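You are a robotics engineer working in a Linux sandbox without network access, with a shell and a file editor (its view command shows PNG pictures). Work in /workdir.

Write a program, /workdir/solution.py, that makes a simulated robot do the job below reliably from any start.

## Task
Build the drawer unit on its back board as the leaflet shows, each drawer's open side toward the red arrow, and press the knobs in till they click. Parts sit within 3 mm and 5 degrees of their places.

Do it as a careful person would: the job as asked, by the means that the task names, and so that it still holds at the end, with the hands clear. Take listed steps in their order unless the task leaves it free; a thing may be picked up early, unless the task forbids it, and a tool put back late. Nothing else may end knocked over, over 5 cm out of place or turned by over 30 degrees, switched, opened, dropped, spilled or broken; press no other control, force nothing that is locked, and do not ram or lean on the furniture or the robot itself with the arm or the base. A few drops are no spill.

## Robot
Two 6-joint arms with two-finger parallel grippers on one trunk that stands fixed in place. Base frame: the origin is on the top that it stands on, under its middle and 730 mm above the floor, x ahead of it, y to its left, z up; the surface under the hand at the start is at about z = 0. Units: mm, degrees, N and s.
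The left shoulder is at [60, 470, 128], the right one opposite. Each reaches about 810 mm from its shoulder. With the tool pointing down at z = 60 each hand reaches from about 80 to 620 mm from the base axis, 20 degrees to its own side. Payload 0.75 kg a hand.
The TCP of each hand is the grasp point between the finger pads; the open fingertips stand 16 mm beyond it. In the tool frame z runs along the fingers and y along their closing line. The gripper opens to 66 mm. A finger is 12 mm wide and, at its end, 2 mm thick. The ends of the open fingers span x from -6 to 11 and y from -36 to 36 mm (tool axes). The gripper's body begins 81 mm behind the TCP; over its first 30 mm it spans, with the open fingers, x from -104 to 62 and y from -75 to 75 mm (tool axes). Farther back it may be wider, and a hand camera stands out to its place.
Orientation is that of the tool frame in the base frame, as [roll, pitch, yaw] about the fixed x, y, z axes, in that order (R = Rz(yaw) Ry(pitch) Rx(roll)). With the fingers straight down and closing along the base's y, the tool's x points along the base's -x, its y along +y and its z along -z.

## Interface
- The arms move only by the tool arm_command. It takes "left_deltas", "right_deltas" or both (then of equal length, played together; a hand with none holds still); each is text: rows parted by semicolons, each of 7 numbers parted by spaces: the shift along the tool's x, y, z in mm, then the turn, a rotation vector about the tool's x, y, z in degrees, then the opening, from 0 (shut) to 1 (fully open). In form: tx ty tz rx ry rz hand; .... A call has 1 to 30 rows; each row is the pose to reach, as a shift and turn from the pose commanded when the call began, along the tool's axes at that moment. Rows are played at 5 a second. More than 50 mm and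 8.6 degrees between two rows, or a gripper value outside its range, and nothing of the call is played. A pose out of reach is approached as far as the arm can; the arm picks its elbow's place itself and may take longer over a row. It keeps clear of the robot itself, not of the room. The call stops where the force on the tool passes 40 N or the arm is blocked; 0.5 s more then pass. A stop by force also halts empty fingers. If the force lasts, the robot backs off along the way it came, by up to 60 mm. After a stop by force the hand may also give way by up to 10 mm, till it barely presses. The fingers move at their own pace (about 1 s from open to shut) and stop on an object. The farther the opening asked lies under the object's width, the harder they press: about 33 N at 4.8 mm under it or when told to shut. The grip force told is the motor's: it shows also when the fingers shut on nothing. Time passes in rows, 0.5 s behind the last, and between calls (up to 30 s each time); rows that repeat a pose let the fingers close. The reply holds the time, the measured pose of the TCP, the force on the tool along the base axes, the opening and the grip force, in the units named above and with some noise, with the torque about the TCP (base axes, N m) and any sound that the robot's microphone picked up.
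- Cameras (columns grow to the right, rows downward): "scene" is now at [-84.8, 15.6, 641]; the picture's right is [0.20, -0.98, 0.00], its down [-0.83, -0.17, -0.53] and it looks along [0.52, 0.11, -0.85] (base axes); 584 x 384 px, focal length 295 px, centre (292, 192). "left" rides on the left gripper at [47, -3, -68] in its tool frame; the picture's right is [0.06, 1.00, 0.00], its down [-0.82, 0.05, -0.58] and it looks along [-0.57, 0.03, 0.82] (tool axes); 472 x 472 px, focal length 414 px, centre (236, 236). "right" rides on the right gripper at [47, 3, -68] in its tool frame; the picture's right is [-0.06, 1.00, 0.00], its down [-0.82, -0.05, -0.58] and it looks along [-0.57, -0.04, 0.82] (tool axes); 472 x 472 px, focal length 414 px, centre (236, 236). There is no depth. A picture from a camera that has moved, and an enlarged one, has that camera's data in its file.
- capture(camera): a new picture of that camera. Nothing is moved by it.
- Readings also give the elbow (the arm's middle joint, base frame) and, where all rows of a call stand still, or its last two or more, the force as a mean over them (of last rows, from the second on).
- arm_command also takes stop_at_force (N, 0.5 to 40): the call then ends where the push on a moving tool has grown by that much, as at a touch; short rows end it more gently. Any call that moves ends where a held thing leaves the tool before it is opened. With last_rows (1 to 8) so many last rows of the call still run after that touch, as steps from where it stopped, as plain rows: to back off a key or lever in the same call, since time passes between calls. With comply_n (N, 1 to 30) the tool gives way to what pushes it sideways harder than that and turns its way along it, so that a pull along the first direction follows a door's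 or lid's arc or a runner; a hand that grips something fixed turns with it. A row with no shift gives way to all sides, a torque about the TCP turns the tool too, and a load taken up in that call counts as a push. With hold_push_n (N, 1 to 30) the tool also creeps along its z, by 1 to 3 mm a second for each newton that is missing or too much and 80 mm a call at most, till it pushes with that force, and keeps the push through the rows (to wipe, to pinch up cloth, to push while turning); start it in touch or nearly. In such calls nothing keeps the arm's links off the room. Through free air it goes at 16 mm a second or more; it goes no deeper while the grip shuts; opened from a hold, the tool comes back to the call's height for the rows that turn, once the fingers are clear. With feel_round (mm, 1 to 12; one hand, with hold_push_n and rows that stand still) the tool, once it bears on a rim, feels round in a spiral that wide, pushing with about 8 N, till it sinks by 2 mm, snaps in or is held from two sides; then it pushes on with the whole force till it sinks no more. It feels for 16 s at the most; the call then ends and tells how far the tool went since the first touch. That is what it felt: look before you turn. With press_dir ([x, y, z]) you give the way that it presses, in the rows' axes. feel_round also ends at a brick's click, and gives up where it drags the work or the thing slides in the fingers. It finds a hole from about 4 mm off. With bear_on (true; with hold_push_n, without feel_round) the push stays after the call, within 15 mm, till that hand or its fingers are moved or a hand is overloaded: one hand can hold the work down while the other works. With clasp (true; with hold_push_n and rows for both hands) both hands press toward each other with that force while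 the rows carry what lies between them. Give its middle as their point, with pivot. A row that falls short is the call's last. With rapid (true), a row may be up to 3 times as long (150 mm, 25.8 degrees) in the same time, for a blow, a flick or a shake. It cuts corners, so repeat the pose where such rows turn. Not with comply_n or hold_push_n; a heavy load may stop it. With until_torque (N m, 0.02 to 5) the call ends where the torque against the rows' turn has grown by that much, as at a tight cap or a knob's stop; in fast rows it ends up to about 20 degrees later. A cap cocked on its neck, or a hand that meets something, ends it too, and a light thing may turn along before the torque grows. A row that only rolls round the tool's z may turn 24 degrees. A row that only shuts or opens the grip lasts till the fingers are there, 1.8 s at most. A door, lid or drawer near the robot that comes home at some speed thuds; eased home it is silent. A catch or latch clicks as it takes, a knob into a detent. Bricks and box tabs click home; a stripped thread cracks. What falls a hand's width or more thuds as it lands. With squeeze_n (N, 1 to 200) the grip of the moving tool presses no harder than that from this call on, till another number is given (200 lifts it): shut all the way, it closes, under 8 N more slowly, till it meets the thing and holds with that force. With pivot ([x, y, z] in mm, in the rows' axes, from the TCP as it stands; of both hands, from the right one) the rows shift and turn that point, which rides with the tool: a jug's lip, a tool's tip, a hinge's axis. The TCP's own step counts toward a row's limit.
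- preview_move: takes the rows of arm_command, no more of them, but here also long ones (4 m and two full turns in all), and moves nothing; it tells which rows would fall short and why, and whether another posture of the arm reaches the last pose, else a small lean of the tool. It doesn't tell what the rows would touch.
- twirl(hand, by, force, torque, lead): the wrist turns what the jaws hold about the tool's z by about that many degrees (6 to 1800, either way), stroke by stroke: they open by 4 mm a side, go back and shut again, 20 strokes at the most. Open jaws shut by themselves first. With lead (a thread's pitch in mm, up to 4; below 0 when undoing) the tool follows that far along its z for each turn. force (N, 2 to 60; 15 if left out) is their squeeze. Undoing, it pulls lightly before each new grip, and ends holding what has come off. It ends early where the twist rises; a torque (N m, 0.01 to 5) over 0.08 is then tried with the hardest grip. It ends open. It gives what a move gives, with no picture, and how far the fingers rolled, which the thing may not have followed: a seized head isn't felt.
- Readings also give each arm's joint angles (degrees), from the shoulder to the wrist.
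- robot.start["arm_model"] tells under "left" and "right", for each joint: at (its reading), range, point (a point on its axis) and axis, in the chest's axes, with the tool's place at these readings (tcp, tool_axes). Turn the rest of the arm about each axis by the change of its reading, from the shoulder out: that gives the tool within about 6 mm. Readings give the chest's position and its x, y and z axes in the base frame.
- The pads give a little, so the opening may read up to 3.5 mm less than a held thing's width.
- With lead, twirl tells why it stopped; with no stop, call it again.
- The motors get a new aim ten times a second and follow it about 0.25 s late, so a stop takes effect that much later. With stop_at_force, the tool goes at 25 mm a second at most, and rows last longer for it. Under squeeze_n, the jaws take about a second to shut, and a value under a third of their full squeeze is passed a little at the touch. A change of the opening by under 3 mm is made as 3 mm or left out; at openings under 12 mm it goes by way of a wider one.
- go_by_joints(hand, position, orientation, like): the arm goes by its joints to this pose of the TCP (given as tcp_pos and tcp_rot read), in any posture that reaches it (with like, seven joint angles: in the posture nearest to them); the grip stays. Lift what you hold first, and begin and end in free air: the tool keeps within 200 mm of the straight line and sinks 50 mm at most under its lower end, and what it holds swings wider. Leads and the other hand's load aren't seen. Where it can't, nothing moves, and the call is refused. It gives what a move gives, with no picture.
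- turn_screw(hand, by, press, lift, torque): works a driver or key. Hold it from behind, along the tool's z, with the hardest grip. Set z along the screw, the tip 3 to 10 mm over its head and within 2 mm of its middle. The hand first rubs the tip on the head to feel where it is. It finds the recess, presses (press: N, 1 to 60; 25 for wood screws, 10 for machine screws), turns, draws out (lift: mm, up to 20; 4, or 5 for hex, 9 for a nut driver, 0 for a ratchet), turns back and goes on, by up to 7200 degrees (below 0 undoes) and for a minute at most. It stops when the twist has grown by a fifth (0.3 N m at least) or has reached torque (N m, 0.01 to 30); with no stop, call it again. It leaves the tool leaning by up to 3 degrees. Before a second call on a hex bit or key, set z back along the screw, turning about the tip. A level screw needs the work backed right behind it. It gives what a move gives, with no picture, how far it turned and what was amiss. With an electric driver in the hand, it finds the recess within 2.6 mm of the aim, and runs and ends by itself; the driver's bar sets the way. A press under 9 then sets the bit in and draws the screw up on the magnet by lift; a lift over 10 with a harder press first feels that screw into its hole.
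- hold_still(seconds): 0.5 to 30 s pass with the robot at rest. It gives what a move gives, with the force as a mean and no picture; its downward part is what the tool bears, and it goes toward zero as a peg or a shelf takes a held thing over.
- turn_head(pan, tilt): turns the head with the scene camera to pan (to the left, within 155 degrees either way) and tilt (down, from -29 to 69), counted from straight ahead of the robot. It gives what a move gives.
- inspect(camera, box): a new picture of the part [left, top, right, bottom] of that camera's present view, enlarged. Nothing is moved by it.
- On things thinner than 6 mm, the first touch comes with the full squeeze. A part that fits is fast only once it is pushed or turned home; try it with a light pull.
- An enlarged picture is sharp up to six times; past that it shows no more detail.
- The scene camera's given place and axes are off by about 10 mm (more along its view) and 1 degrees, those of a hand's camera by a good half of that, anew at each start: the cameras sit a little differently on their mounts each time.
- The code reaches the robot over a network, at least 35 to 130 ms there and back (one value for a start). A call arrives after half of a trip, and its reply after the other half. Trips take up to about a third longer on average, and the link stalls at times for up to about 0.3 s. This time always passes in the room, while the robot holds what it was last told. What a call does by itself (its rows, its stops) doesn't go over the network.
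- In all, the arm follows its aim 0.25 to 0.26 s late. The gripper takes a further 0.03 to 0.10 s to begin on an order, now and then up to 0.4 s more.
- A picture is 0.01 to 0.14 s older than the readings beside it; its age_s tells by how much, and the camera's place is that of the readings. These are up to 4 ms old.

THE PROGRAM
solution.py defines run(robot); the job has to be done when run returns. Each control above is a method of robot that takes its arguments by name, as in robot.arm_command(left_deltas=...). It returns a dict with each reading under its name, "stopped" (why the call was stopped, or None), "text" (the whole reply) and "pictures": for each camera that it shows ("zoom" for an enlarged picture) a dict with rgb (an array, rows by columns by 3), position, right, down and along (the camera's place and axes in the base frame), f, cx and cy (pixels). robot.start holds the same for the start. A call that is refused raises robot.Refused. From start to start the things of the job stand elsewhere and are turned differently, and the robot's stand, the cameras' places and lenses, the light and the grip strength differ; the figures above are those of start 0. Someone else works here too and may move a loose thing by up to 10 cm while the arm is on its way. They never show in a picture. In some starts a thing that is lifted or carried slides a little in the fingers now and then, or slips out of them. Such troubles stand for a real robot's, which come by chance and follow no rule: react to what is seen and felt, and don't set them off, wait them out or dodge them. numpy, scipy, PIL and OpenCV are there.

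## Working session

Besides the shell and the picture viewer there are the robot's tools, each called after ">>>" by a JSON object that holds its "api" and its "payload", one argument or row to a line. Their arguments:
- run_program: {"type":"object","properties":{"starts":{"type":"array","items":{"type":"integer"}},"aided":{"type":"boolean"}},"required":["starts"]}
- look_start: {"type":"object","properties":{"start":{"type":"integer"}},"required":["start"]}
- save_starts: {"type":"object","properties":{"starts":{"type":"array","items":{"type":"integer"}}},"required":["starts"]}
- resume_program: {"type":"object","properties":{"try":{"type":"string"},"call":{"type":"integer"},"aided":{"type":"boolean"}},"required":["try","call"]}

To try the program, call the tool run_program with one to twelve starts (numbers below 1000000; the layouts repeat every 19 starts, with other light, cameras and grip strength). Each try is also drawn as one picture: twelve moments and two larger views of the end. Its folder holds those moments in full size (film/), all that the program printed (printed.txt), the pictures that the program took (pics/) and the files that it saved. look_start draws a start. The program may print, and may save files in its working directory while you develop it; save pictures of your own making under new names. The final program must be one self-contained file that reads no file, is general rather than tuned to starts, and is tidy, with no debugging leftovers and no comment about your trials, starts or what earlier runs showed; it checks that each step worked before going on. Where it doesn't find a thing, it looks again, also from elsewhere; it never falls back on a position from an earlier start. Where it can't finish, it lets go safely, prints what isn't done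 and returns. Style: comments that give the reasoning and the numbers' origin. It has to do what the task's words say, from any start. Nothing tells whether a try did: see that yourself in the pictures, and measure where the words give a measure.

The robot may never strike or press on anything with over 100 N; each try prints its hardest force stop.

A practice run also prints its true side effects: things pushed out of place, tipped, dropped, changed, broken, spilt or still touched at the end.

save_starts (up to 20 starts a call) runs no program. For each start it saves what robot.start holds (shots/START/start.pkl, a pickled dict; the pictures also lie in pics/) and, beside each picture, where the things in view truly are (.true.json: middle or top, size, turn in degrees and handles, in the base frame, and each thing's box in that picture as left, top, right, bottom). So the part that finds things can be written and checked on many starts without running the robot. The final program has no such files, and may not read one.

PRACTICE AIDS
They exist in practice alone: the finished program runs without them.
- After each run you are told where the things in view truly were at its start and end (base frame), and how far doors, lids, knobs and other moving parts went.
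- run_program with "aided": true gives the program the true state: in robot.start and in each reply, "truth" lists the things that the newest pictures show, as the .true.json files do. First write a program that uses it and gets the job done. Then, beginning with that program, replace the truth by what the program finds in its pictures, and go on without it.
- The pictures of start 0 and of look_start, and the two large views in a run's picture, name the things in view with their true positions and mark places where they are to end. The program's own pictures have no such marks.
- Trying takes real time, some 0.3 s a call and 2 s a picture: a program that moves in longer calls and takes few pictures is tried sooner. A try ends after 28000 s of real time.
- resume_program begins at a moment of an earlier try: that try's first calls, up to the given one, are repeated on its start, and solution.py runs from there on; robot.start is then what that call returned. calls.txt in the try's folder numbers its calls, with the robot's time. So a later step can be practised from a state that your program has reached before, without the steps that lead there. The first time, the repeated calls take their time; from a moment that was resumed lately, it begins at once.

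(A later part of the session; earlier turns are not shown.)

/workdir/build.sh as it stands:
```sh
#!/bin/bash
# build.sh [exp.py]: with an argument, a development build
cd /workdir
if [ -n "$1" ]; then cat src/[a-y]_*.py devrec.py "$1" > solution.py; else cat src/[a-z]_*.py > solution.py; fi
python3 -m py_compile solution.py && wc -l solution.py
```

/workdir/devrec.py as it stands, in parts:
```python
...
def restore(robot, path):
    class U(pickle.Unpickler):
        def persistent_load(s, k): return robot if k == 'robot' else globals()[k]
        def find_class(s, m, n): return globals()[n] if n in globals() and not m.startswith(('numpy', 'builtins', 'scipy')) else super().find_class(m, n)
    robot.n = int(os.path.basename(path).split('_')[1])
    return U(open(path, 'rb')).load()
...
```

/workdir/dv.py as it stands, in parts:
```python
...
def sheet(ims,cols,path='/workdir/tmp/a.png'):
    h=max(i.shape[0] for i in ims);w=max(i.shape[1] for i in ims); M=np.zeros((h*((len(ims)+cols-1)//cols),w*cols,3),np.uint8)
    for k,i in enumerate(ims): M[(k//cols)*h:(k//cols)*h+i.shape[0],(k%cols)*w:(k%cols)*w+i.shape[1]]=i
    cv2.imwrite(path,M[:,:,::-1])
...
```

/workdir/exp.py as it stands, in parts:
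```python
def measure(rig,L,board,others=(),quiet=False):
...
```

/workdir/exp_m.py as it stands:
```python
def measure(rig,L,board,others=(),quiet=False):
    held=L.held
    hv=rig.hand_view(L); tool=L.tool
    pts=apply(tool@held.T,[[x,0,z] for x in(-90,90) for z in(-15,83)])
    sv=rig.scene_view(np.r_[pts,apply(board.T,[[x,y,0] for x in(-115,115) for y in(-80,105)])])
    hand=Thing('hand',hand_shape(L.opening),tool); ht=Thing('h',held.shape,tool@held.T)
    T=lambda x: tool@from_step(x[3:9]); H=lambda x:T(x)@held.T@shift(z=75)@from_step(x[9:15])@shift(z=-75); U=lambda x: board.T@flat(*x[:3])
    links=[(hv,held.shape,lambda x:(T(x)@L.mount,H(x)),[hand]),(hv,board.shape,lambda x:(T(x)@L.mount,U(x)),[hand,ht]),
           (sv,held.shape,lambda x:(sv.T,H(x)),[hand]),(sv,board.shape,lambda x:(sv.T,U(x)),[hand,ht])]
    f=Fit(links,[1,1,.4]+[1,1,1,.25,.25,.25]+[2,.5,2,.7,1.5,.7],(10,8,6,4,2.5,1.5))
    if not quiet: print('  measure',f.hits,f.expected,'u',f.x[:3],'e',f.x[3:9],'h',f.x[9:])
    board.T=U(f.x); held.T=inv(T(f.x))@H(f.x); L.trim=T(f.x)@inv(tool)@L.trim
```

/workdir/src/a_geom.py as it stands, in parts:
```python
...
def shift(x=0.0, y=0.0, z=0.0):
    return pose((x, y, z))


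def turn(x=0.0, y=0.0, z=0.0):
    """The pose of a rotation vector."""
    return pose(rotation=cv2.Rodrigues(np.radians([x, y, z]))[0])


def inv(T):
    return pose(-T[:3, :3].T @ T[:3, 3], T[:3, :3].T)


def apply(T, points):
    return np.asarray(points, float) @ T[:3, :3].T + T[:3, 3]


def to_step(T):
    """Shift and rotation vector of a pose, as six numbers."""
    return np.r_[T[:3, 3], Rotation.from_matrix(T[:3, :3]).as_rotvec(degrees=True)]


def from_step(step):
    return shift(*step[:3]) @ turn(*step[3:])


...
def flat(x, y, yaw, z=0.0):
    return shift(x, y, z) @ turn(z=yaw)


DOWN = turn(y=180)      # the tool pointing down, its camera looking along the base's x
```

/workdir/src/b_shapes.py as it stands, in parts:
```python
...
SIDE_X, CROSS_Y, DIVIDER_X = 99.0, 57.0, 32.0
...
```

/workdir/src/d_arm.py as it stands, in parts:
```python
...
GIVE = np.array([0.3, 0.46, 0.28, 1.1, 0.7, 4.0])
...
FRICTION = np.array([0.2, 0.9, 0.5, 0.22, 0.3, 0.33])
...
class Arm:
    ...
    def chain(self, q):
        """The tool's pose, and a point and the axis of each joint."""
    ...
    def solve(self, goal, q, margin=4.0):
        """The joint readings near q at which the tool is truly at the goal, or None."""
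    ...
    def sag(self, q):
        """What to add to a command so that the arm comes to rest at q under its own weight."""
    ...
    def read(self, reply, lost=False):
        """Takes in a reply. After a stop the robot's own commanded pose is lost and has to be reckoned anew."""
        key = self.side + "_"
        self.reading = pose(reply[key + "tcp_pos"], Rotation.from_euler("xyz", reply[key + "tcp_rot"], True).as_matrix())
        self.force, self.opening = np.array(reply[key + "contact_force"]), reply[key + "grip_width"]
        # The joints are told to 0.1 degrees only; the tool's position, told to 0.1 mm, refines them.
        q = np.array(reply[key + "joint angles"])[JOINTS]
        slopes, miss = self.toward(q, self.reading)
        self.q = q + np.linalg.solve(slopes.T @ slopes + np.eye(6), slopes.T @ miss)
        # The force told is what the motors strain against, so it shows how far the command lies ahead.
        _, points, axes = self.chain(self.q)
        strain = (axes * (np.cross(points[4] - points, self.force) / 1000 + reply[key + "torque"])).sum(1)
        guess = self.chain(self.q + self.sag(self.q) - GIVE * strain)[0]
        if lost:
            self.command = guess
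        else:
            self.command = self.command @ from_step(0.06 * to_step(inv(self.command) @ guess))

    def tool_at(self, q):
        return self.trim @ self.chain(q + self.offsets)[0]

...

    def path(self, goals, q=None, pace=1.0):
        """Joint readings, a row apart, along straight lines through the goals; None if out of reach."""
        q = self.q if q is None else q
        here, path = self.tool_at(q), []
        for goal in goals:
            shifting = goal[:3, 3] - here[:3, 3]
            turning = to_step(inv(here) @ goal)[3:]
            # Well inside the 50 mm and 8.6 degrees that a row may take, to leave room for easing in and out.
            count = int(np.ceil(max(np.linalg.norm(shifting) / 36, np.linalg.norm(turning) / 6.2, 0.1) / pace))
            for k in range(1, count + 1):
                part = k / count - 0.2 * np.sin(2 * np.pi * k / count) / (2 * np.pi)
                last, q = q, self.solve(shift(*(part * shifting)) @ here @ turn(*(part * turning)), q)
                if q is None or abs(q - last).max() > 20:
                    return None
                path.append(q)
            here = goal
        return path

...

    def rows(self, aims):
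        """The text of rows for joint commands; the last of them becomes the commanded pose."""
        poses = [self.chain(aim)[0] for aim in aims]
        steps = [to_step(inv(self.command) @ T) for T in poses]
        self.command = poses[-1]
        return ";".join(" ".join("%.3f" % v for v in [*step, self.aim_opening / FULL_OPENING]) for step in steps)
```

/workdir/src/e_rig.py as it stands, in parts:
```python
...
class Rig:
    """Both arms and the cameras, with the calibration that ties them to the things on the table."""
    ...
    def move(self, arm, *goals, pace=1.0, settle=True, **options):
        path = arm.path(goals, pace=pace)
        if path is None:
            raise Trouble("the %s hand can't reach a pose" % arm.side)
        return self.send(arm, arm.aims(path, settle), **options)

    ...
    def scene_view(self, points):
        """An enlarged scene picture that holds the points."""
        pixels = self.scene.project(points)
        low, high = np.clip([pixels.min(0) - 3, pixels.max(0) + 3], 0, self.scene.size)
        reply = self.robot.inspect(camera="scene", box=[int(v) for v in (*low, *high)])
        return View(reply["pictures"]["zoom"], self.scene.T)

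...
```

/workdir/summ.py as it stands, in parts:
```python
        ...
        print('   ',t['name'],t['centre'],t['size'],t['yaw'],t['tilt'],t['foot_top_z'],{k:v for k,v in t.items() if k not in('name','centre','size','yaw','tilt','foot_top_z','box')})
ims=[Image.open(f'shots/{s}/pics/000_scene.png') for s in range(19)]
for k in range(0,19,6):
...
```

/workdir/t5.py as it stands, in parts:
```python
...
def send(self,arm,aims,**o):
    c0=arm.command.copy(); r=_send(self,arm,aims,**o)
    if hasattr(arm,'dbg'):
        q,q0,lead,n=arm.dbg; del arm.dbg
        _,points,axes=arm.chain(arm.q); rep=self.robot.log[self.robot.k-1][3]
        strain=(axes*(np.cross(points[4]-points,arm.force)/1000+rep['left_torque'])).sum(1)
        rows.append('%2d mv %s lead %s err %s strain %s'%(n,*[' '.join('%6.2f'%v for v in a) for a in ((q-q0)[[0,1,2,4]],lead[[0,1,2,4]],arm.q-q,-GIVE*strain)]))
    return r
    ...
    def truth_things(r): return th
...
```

```bash
cd /workdir
python3 - <<'EOF'
p='/workdir/src/d_arm.py'; s=open(p).read()
old=s[s.index("        if lost:\n"):s.index("    def tool_at")]
s=s.replace(old,'''        self.guesses = 1 if lost else min(self.guesses + 1, 25)         # a running mean evens out their noise
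        self.command = guess if lost else self.command @ from_step(to_step(inv(self.command) @ guess) / self.guesses)

''')
old=s[s.index("    def path("):s.index("    def rows(")]
new='''    def path(self, goals, q=None, pace=1.0, rows=1):
        """Joint readings, a row apart, along straight lines through the goals; None if out of reach."""
        q = self.q if q is None else q
        here, path = self.tool_at(q), []
        for goal in goals:
            shifting = goal[:3, 3] - here[:3, 3]
            turning = to_step(inv(here) @ goal)[3:]
            # Well inside the 50 mm and 8.6 degrees that a row may take, to leave room for easing in and out.
            count = max(rows, int(np.ceil(max(np.linalg.norm(shifting) / 36, np.linalg.norm(turning) / 6.2) / pace)))
            for k in range(1, count + 1):
                part = k / count - 0.2 * np.sin(2 * np.pi * k / count) / (2 * np.pi)
                last, q = q, self.solve(shift(*(part * shifting)) @ here @ turn(*(part * turning)), q)
                if q is None or abs(q - last).max() > 20:
                    return None
                path.append(q)
            here = goal
        return path

    def pressing_path(self, steps):
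        """A path through (tool pose, force, its point, rows): the soft joints are sent as far ahead as gives that force."""
        q, ahead, path = self.q, np.zeros(6), []
        for goal, force, point, rows in steps:
            part = self.path([goal], q, rows=rows)
            if part is None:
                return None
            q = part[-1]
            _, points, axes = self.chain(q + self.offsets)
            before, ahead = ahead, GIVE * (axes * np.cross(point - points, force)).sum(1) / 1000
            path += [each + before + (ahead - before) * (k + 1) / len(part) for k, each in enumerate(part)]
        return path

    def aims(self, path, settle=True):
        """Joint commands for a path: each joint is led by its friction, then left without strain so as not to creep."""
        aims, lead = [], np.zeros(6)
        for before, q in zip([self.q] + path, path):
            lead = np.clip(lead + (q - before) / 0.06, -1, 1)
            aims.append(q + self.sag(q) + FRICTION * lead)
        return aims + [aims[-1]] * 3 + [path[-1] + self.sag(path[-1])] if settle else aims

'''
s=s.replace(old,new)
open(p,'w').write(s)
EOF
cat > exp1.py <<'EOF'
def go(robot):
    rig,board,rack,s=restore(robot,'/workdir/runs/009_start0/ck_022_hover.pkl'); L=rig.left
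    for a in rig.arms: a.trim=np.eye(4); a.guesses=20
    tg=lambda:board.T@flat(s*SIDE_X,0,s*90,-8)
    tool=lambda T:T@inv(L.held.T)
    off=lambda:to_step(inv(tg())@L.tool@L.held.T)
    rng=np.random.default_rng(0)
    for k in range(8):
        sx,sy=(1,-1)[k%2],-1
        V=np.array([sx*71,sy*6,0.])
        def at(E,dx,dy,z,roll,pitch,F=(0,0,0),rows=3):
            P=tg()@E@shift(*(V+[sx*dx,sy*dy,8+z]))@turn(y=sx*pitch)@turn(x=-sy*roll)@shift(*-V)
            return tool(P),tg()[:3,:3]@(np.array(F)*[sx,sy,1]),apply(P,V),rows
        rig.move(L,at(np.eye(4),-5,-4.5,7,12,4)[0])
        measure(rig,L,board)
        e=rng.normal(size=6)*[.7,.7,.7,.2,.2,.2]; E=from_step(e); t=robot.t
        steps=[at(E,-5,-4.5,5,12,4,rows=1),at(E,-5,-4,-1.5,12,4,(0,0,-1)),at(E,-4,0,-3,10,4,(0,2,-2)),at(E,-3,0,-4,0,4,(0,2,-2),5),at(E,0,0,-4,0,3.5,(2,2,-2)),
               at(E,0,0,-5,0,0,(2,1,-2),5),at(E,0,0,-8,0,0,(1,0,-3)),at(E,0,0,-8,0,0,(0,0,-3),2)]
        rig.send(L,L.aims(L.pressing_path(steps),False))
        print(e,'->',off(),L.force,round(robot.t-t,1))
        rig.move(L,shift(z=18)@L.tool,pace=.2,settle=False)
    measure(rig,L,board)
EOF
cat exp_m.py exp1.py > exp.py; ./build.sh exp.py
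```

```text
738 solution.py
```

>>> {"api": "resume_program", "payload": {
  "try": "009_start0",
  "call": 22
}}

```text
start 0: the program ran to its end; ended at 112 s after 42 calls; force stops 0; side effects: cab side2 is still touched; picture: runs/011_start0/film.png
truly, at the start (base frame, mm): grooved back board middle [241.0, 149.0, 9.0], turned -15.0 degrees; short divider middle [207.0, 385.0, 46.0], turned -90.0 degrees; short divider middle [248.0, 385.0, 46.0], turned -90.0 degrees; long divider middle [289.0, 385.0, 46.0], turned -90.0 degrees; cross board middle [330.0, 385.0, 50.0], turned -90.0 degrees; cross board middle [371.0, 385.0, 50.0], turned -90.0 degrees; side board middle [412.0, 385.0, 50.0], turned -90.0 degrees; side board middle [453.0, 385.0, 50.0], turned -90.0 degrees; pale drawer middle [155.0, -26.0, 44.0], turned -102.0 degrees; dark drawer middle [170.0, -136.0, 44.0], turned -119.0 degrees; pale drawer middle [301.0, -169.0, 44.0], turned -86.0 degrees; dark drawer middle [274.0, -24.0, 44.0], turned -114.0 degrees; pale drawer middle [434.0, 46.0, 44.0], turned -83.0 degrees; dark drawer middle [425.0, -52.0, 44.0], turned -55.0 degrees; brass knob middle [210.0, -215.0, 23.0], turned 90.0 degrees; brass knob middle [220.0, -264.0, 9.0], turned 30.0 degrees
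truly, at the end (base frame, mm): grooved back board middle [244.0, 164.0, 9.0], turned -13.0 degrees; short divider middle [207.0, 385.0, 46.0], turned -90.0 degrees; short divider middle [248.0, 385.0, 46.0], turned -90.0 degrees; long divider middle [289.0, 385.0, 46.0], turned -90.0 degrees; cross board middle [330.0, 385.0, 50.0], turned -90.0 degrees; cross board middle [371.0, 385.0, 50.0], turned -90.0 degrees; side board middle [338.0, 129.0, 67.0], turned 77.0 degrees; side board middle [453.0, 385.0, 50.0], turned -90.0 degrees; pale drawer middle [155.0, -26.0, 44.0], turned -102.0 degrees; dark drawer middle [170.0, -136.0, 44.0], turned -119.0 degrees; pale drawer middle [301.0, -169.0, 44.0], turned -86.0 degrees; dark drawer middle [274.0, -24.0, 44.0], turned -114.0 degrees; pale drawer middle [434.0, 46.0, 44.0], turned -83.0 degrees; dark drawer middle [425.0, -52.0, 44.0], turned -55.0 degrees; brass knob middle [210.0, -215.0, 23.0], turned 90.0 degrees; brass knob middle [220.0, -264.0, 9.0], turned 30.0 degrees
  measure [134 169 302 964] [153 188 307 998] u [0.   0.05 0.01] e [ 0.97 -0.24  0.3   0.05 -0.01  0.07] h [1.1  0.51 0.1  0.04 0.04 0.02]
[ 0.09 -0.09  0.45  0.02 -0.11  0.07] -> [ 4.99 -1.14  0.23  0.04 -0.56  0.6 ] [-5.7 12.8  2.8] 6.0
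  measure [137 180 307 955] [155 199 318 992] u [0.66 4.18 0.93] e [ 0.25  0.04 -0.3  -0.03  0.05  0.06] h [ 0.35  0.13 -0.03 -0.41  0.52  0.29]
[ 0.91  0.66 -0.49 -0.25 -0.12  0.01] -> [-2.04 -0.89  0.42 -0.69  0.39 -0.08] [ 3.5 -8.9 13.2] 6.0
  measure [137 161 301 964] [154 170 308 991] u [-0.7   0.79  0.11] e [-0.12 -0.    0.05  0.01 -0.   -0.07] h [-0.12  0.11  0.08 -0.43 -0.17  0.1 ]
[-1.63 -0.15 -0.87 -0.15 -0.11 -0.06] -> [ 2.88 -1.85  0.27 -0.23 -0.4   0.42] [-4.1 11.1  4.3] 5.9
  measure [139 198 317 946] [155 219 328 979] u [0.34 3.85 0.21] e [ 0.21 -0.36 -0.09 -0.01  0.03 -0.02] h [ 0.09 -0.12  0.14  0.38  0.4  -0.06]
[ 0.29  0.73 -0.09  0.27 -0.13  0.07] -> [-1.7  -0.2   0.22  0.02  0.18 -0.05] [ 0.2 -3.7  8.9] 6.0
  measure [139 163 295 965] [156 178 307 996] u [-1.19  0.98  0.06] e [ 0.13  0.4   0.04  0.09 -0.06  0.06] h [ 0.06  0.19  0.25 -0.57  0.17  0.09]
[ 0.63  0.07 -0.52 -0.18 -0.09  0.04] -> [ 5.25 -2.76  4.19 -0.7  -0.26  0.55] [-5.  11.2  8.4] 5.9
  measure [123 206 288 945] [143 229 313 984] u [0.64 1.19 0.23] e [-0.25 -0.19 -0.03 -0.12 -0.07 -0.  ] h [-0.69 -0.27  0.55  0.56 -2.98 -0.25]
[-0.71 -0.15 -0.11  0.11  0.04  0.07] -> [-3.31 -1.53  0.39 -0.22  0.4  -0.2 ] [  8.8 -13.   15.7] 6.0
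  measure [126 152 300 962] [143 166 306 993] u [-0.5  -0.11 -0.08] e [0.19 0.16 0.22 0.05 0.02 0.01] h [ 0.17  0.2   0.26 -0.37 -0.12  0.04]
[-0.46 -0.09  0.55  0.3  -0.25  0.3 ] -> [ 3.67 -1.76  0.51  0.33 -0.56  0.65] [-2.8  9.4  5.9] 6.0
  measure [125 171 302 939] [142 186 309 976] u [0.67 4.32 0.6 ] e [-0.14 -0.02 -0.12  0.02  0.01 -0.01] h [ 0.21 -0.11  0.08  0.34  0.59 -0.08]
[ 0.94  0.55  0.19 -0.06  0.29  0.39] -> [-2.33 -0.45  0.48 -0.33  0.69  0.21] [  5.5 -10.6  15.1] 6.1
  measure [126  53 220 972] [ 141   53  231 1012] u [-0.53  0.02  0.27] e [ 0.17  0.08 -0.16 -0.03  0.06 -0.04] h [-0.03  0.07  0.26 -0.46 -0.55 -0.01]
real 81 sim 112 calls 64
```

```bash
cd /workdir
python3 - <<'EOF'
exec(open('dv.py').read())
ims=[]
for s in range(19):
    im=cv2.imread(f'shots/{s}/pics/000_scene.png')[:,:,::-1].copy(); cv2.putText(im,str(s),(5,375),0,.8,(255,255,0),2); ims.append(im)
sheet(ims[:9],3,'tmp/m1.png'); sheet(ims[9:],3,'tmp/m2.png')
EOF
```

```text
(no output)
```

View /workdir/tmp/m1.png

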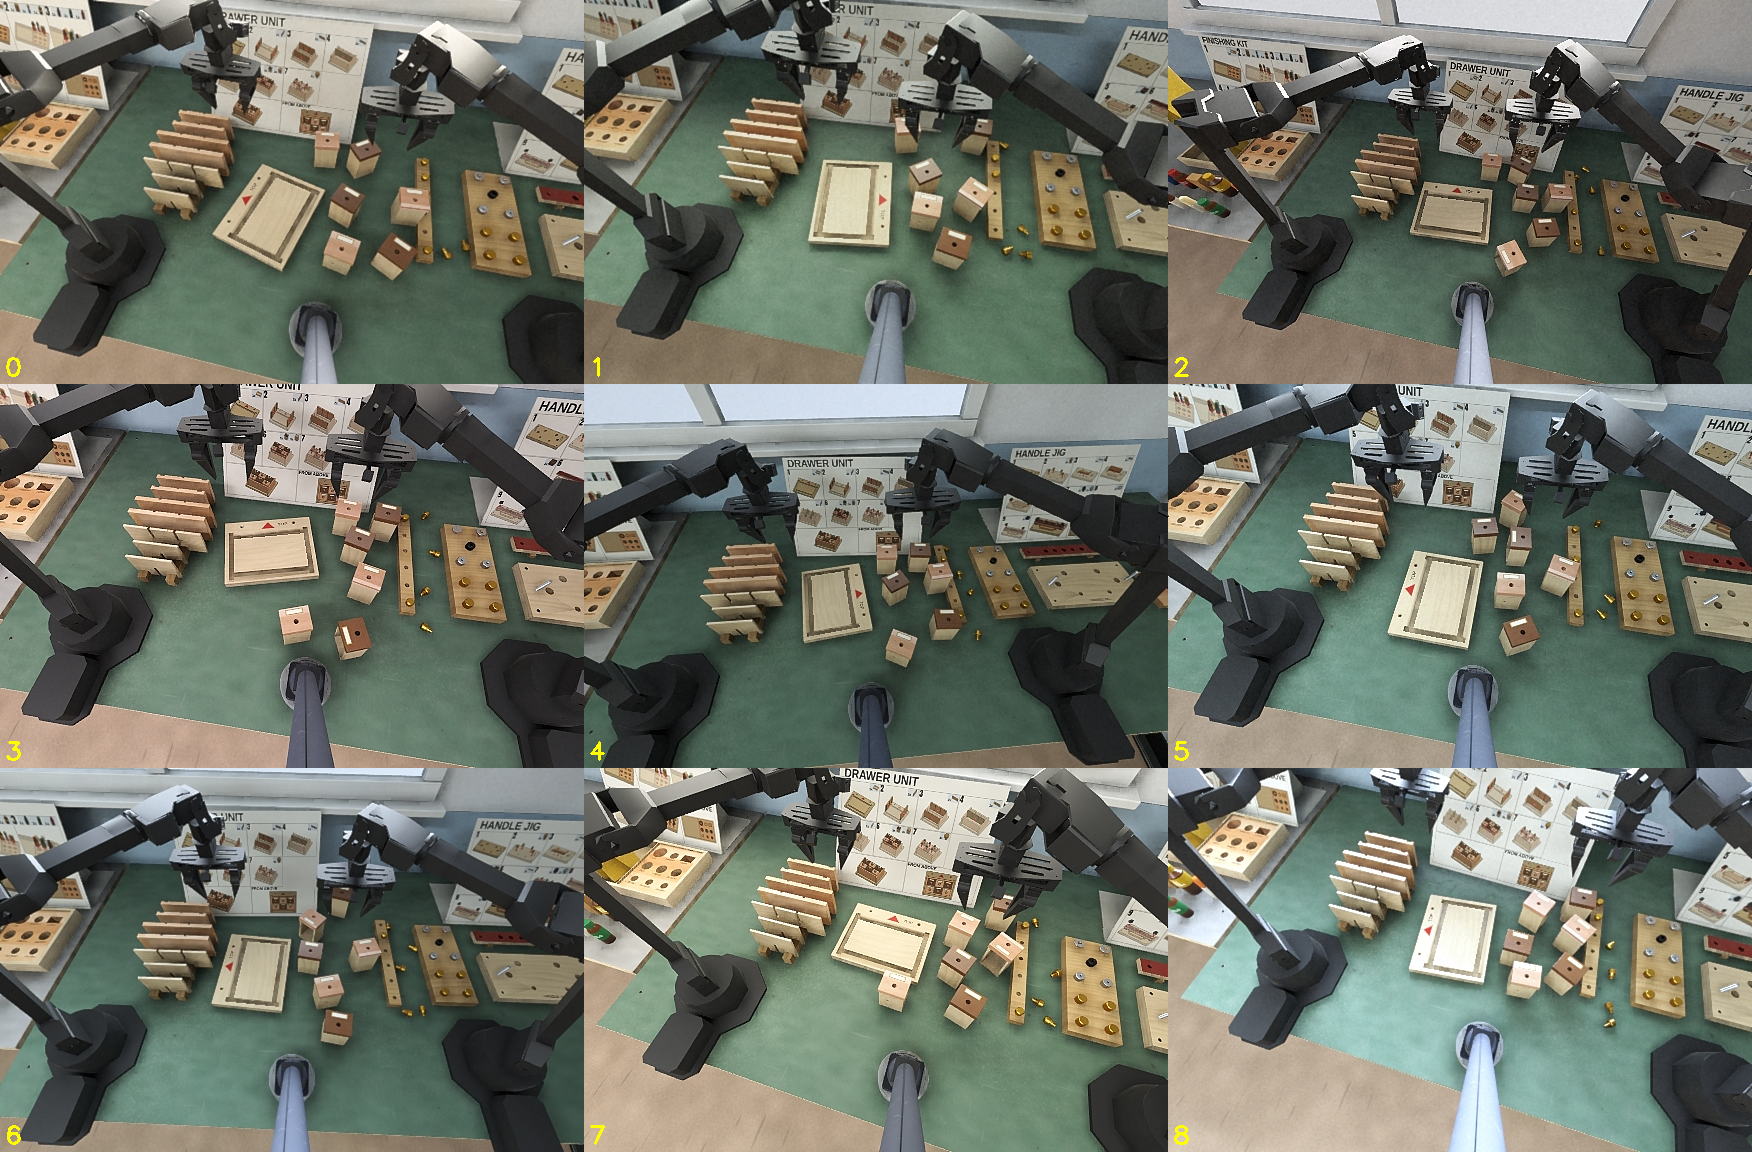

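View /workdir/tmp/m2.png

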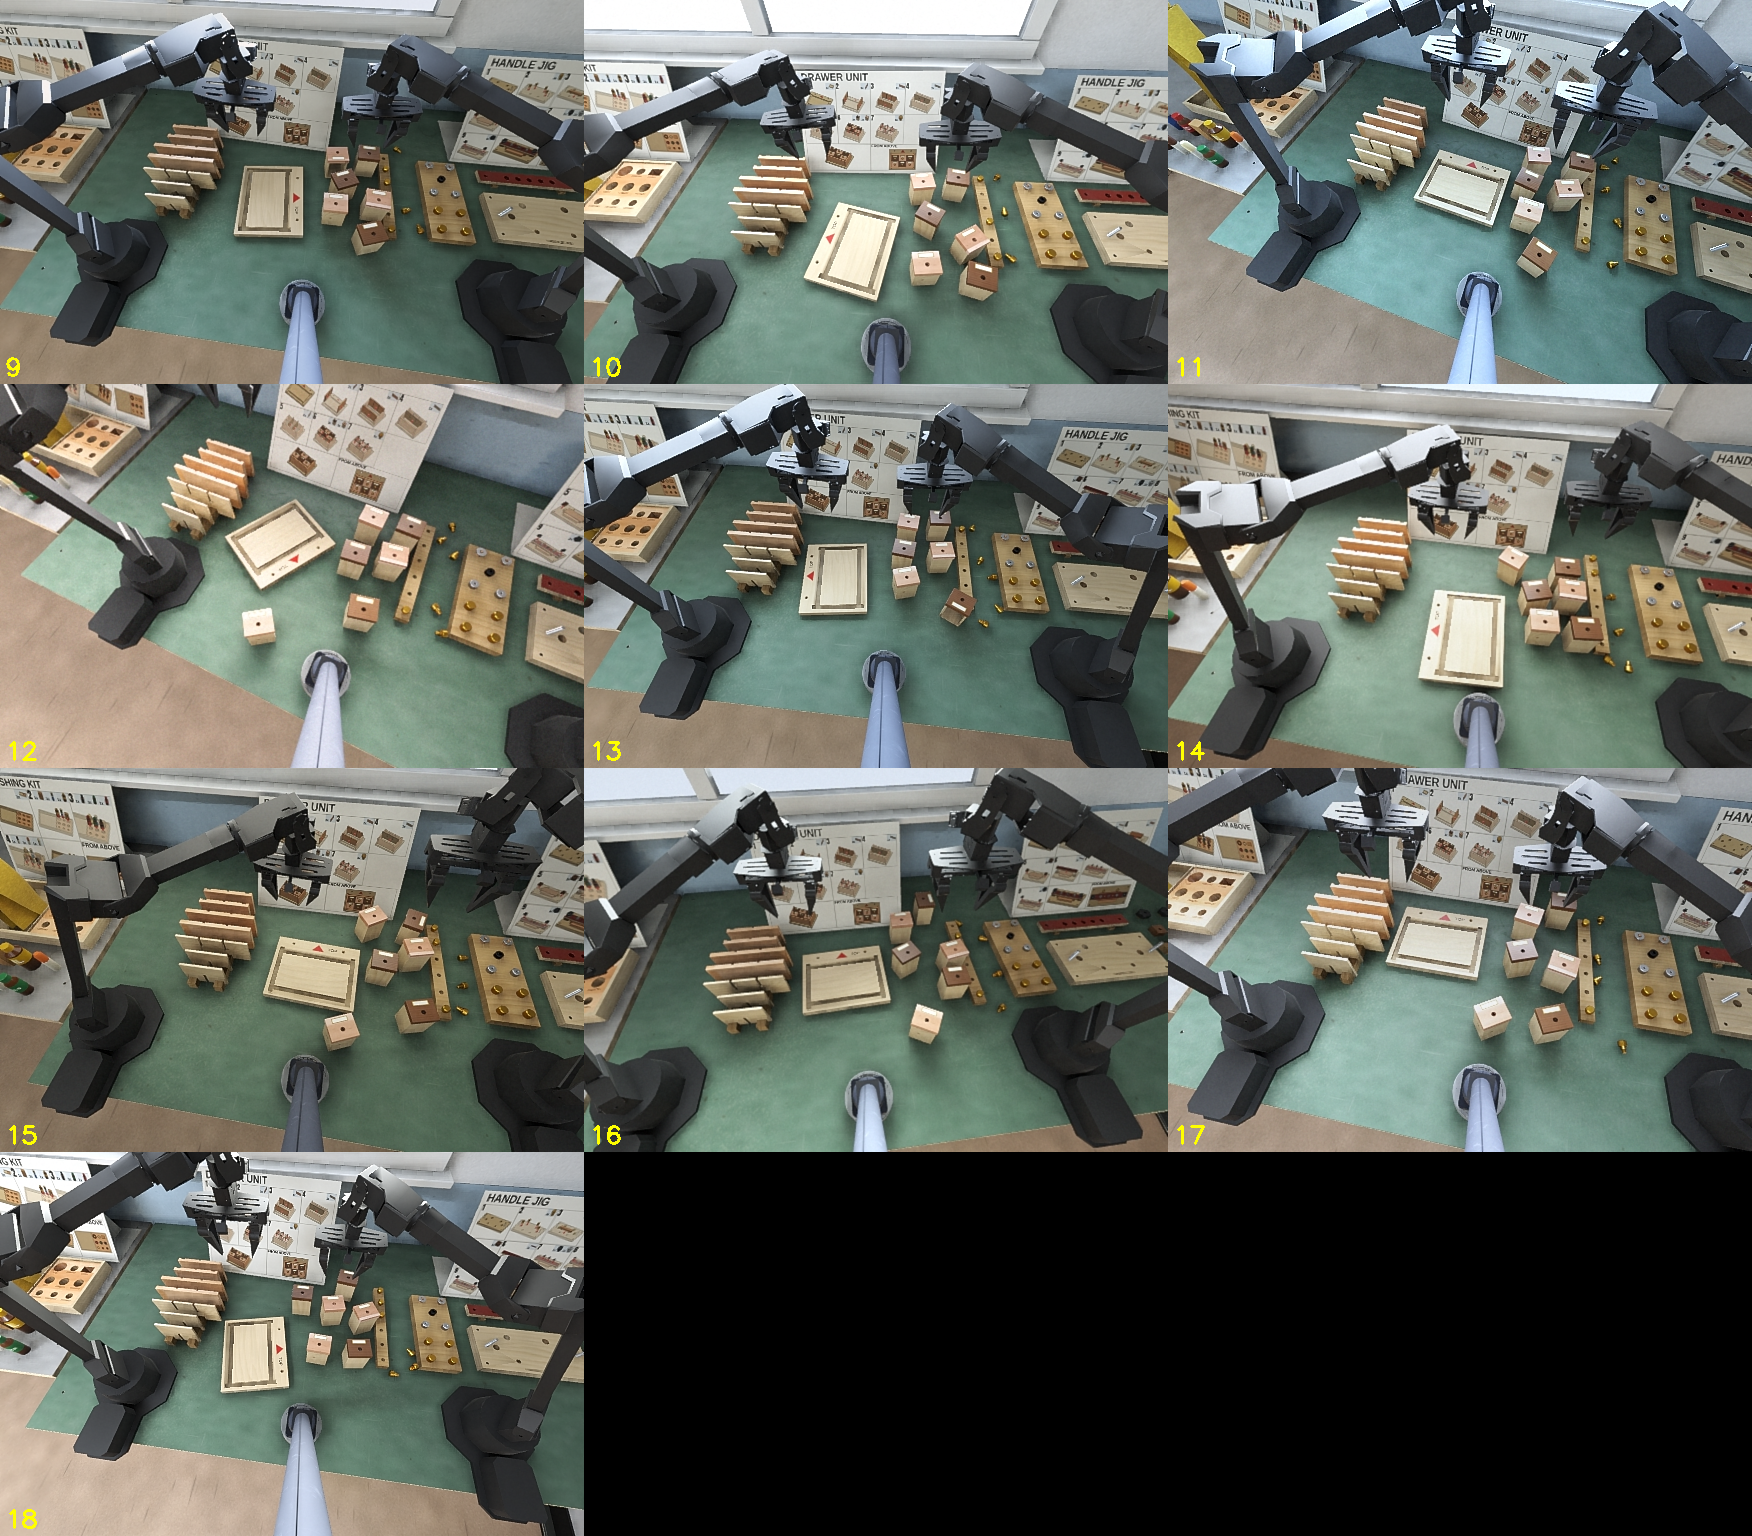

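```bash
cd /workdir
cat > exp.py <<'EOF'
def go(robot):
    rig=Rig(robot); L,R=rig.arms; seen={}
    def note():
        for t in truth_things(robot): seen[(t['name'],)+tuple(np.round(np.array(t['centre'])/6))]=t
    note()
    rig.move(L,shift(300,470,260)@DOWN,settle=False); rig.move(R,shift(300,-470,260)@DOWN,settle=False)
    robot.capture(camera='scene'); note()
    b=[t for t in seen.values() if 'back' in t['name']][0]; ry=[t for t in seen.values() if 'divider' in t['name']][0]['centre'][1]; dy=ry-385
    rig.scene_view(np.array([[x,y+dy,z] for x in (500,560) for y in (0,340) for z in (0,250)])); note()
    rig.scene_view(np.array([[x,y+dy,z] for x in (60,480) for y in (-220,100) for z in (0,90)])); note()
    rig.scene_view(np.array([[x,y+dy,z] for x in (110,500) for y in (-380,-190) for z in (0,30)])); note()
    rig.scene_view(np.array([[x,y+dy,z] for x in (190,470) for y in (280,490) for z in (0,90)])); note()
    B=flat(*b['centre'][:2],b['yaw'],18)
    rig.scene_view(apply(B,[[x,y,0] for x in(-135,135) for y in(-110,110)])); note()
    for x in (200,340):
        rig.move(R,shift(x,-260+dy,200)@DOWN@turn(y=25)); robot.capture(camera='right'); note()
    rig.move(R,shift(280,-120+dy,200)@turn(z=50)@DOWN@turn(y=15)) if R.path([shift(280,-120+dy,200)@turn(z=50)@DOWN@turn(y=15)]) else 0
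    robot.capture(camera='right'); note()
    pickle.dump(list(seen.values()),open('truth.pkl','wb'))
EOF
./build.sh exp.py; (for i in $(seq 40); do top -b -n1 | sed -n '1p;4p;8,12p'; sleep 3; done > tmp/top.txt 2>&1 &)
```

```text
723 solution.py
```

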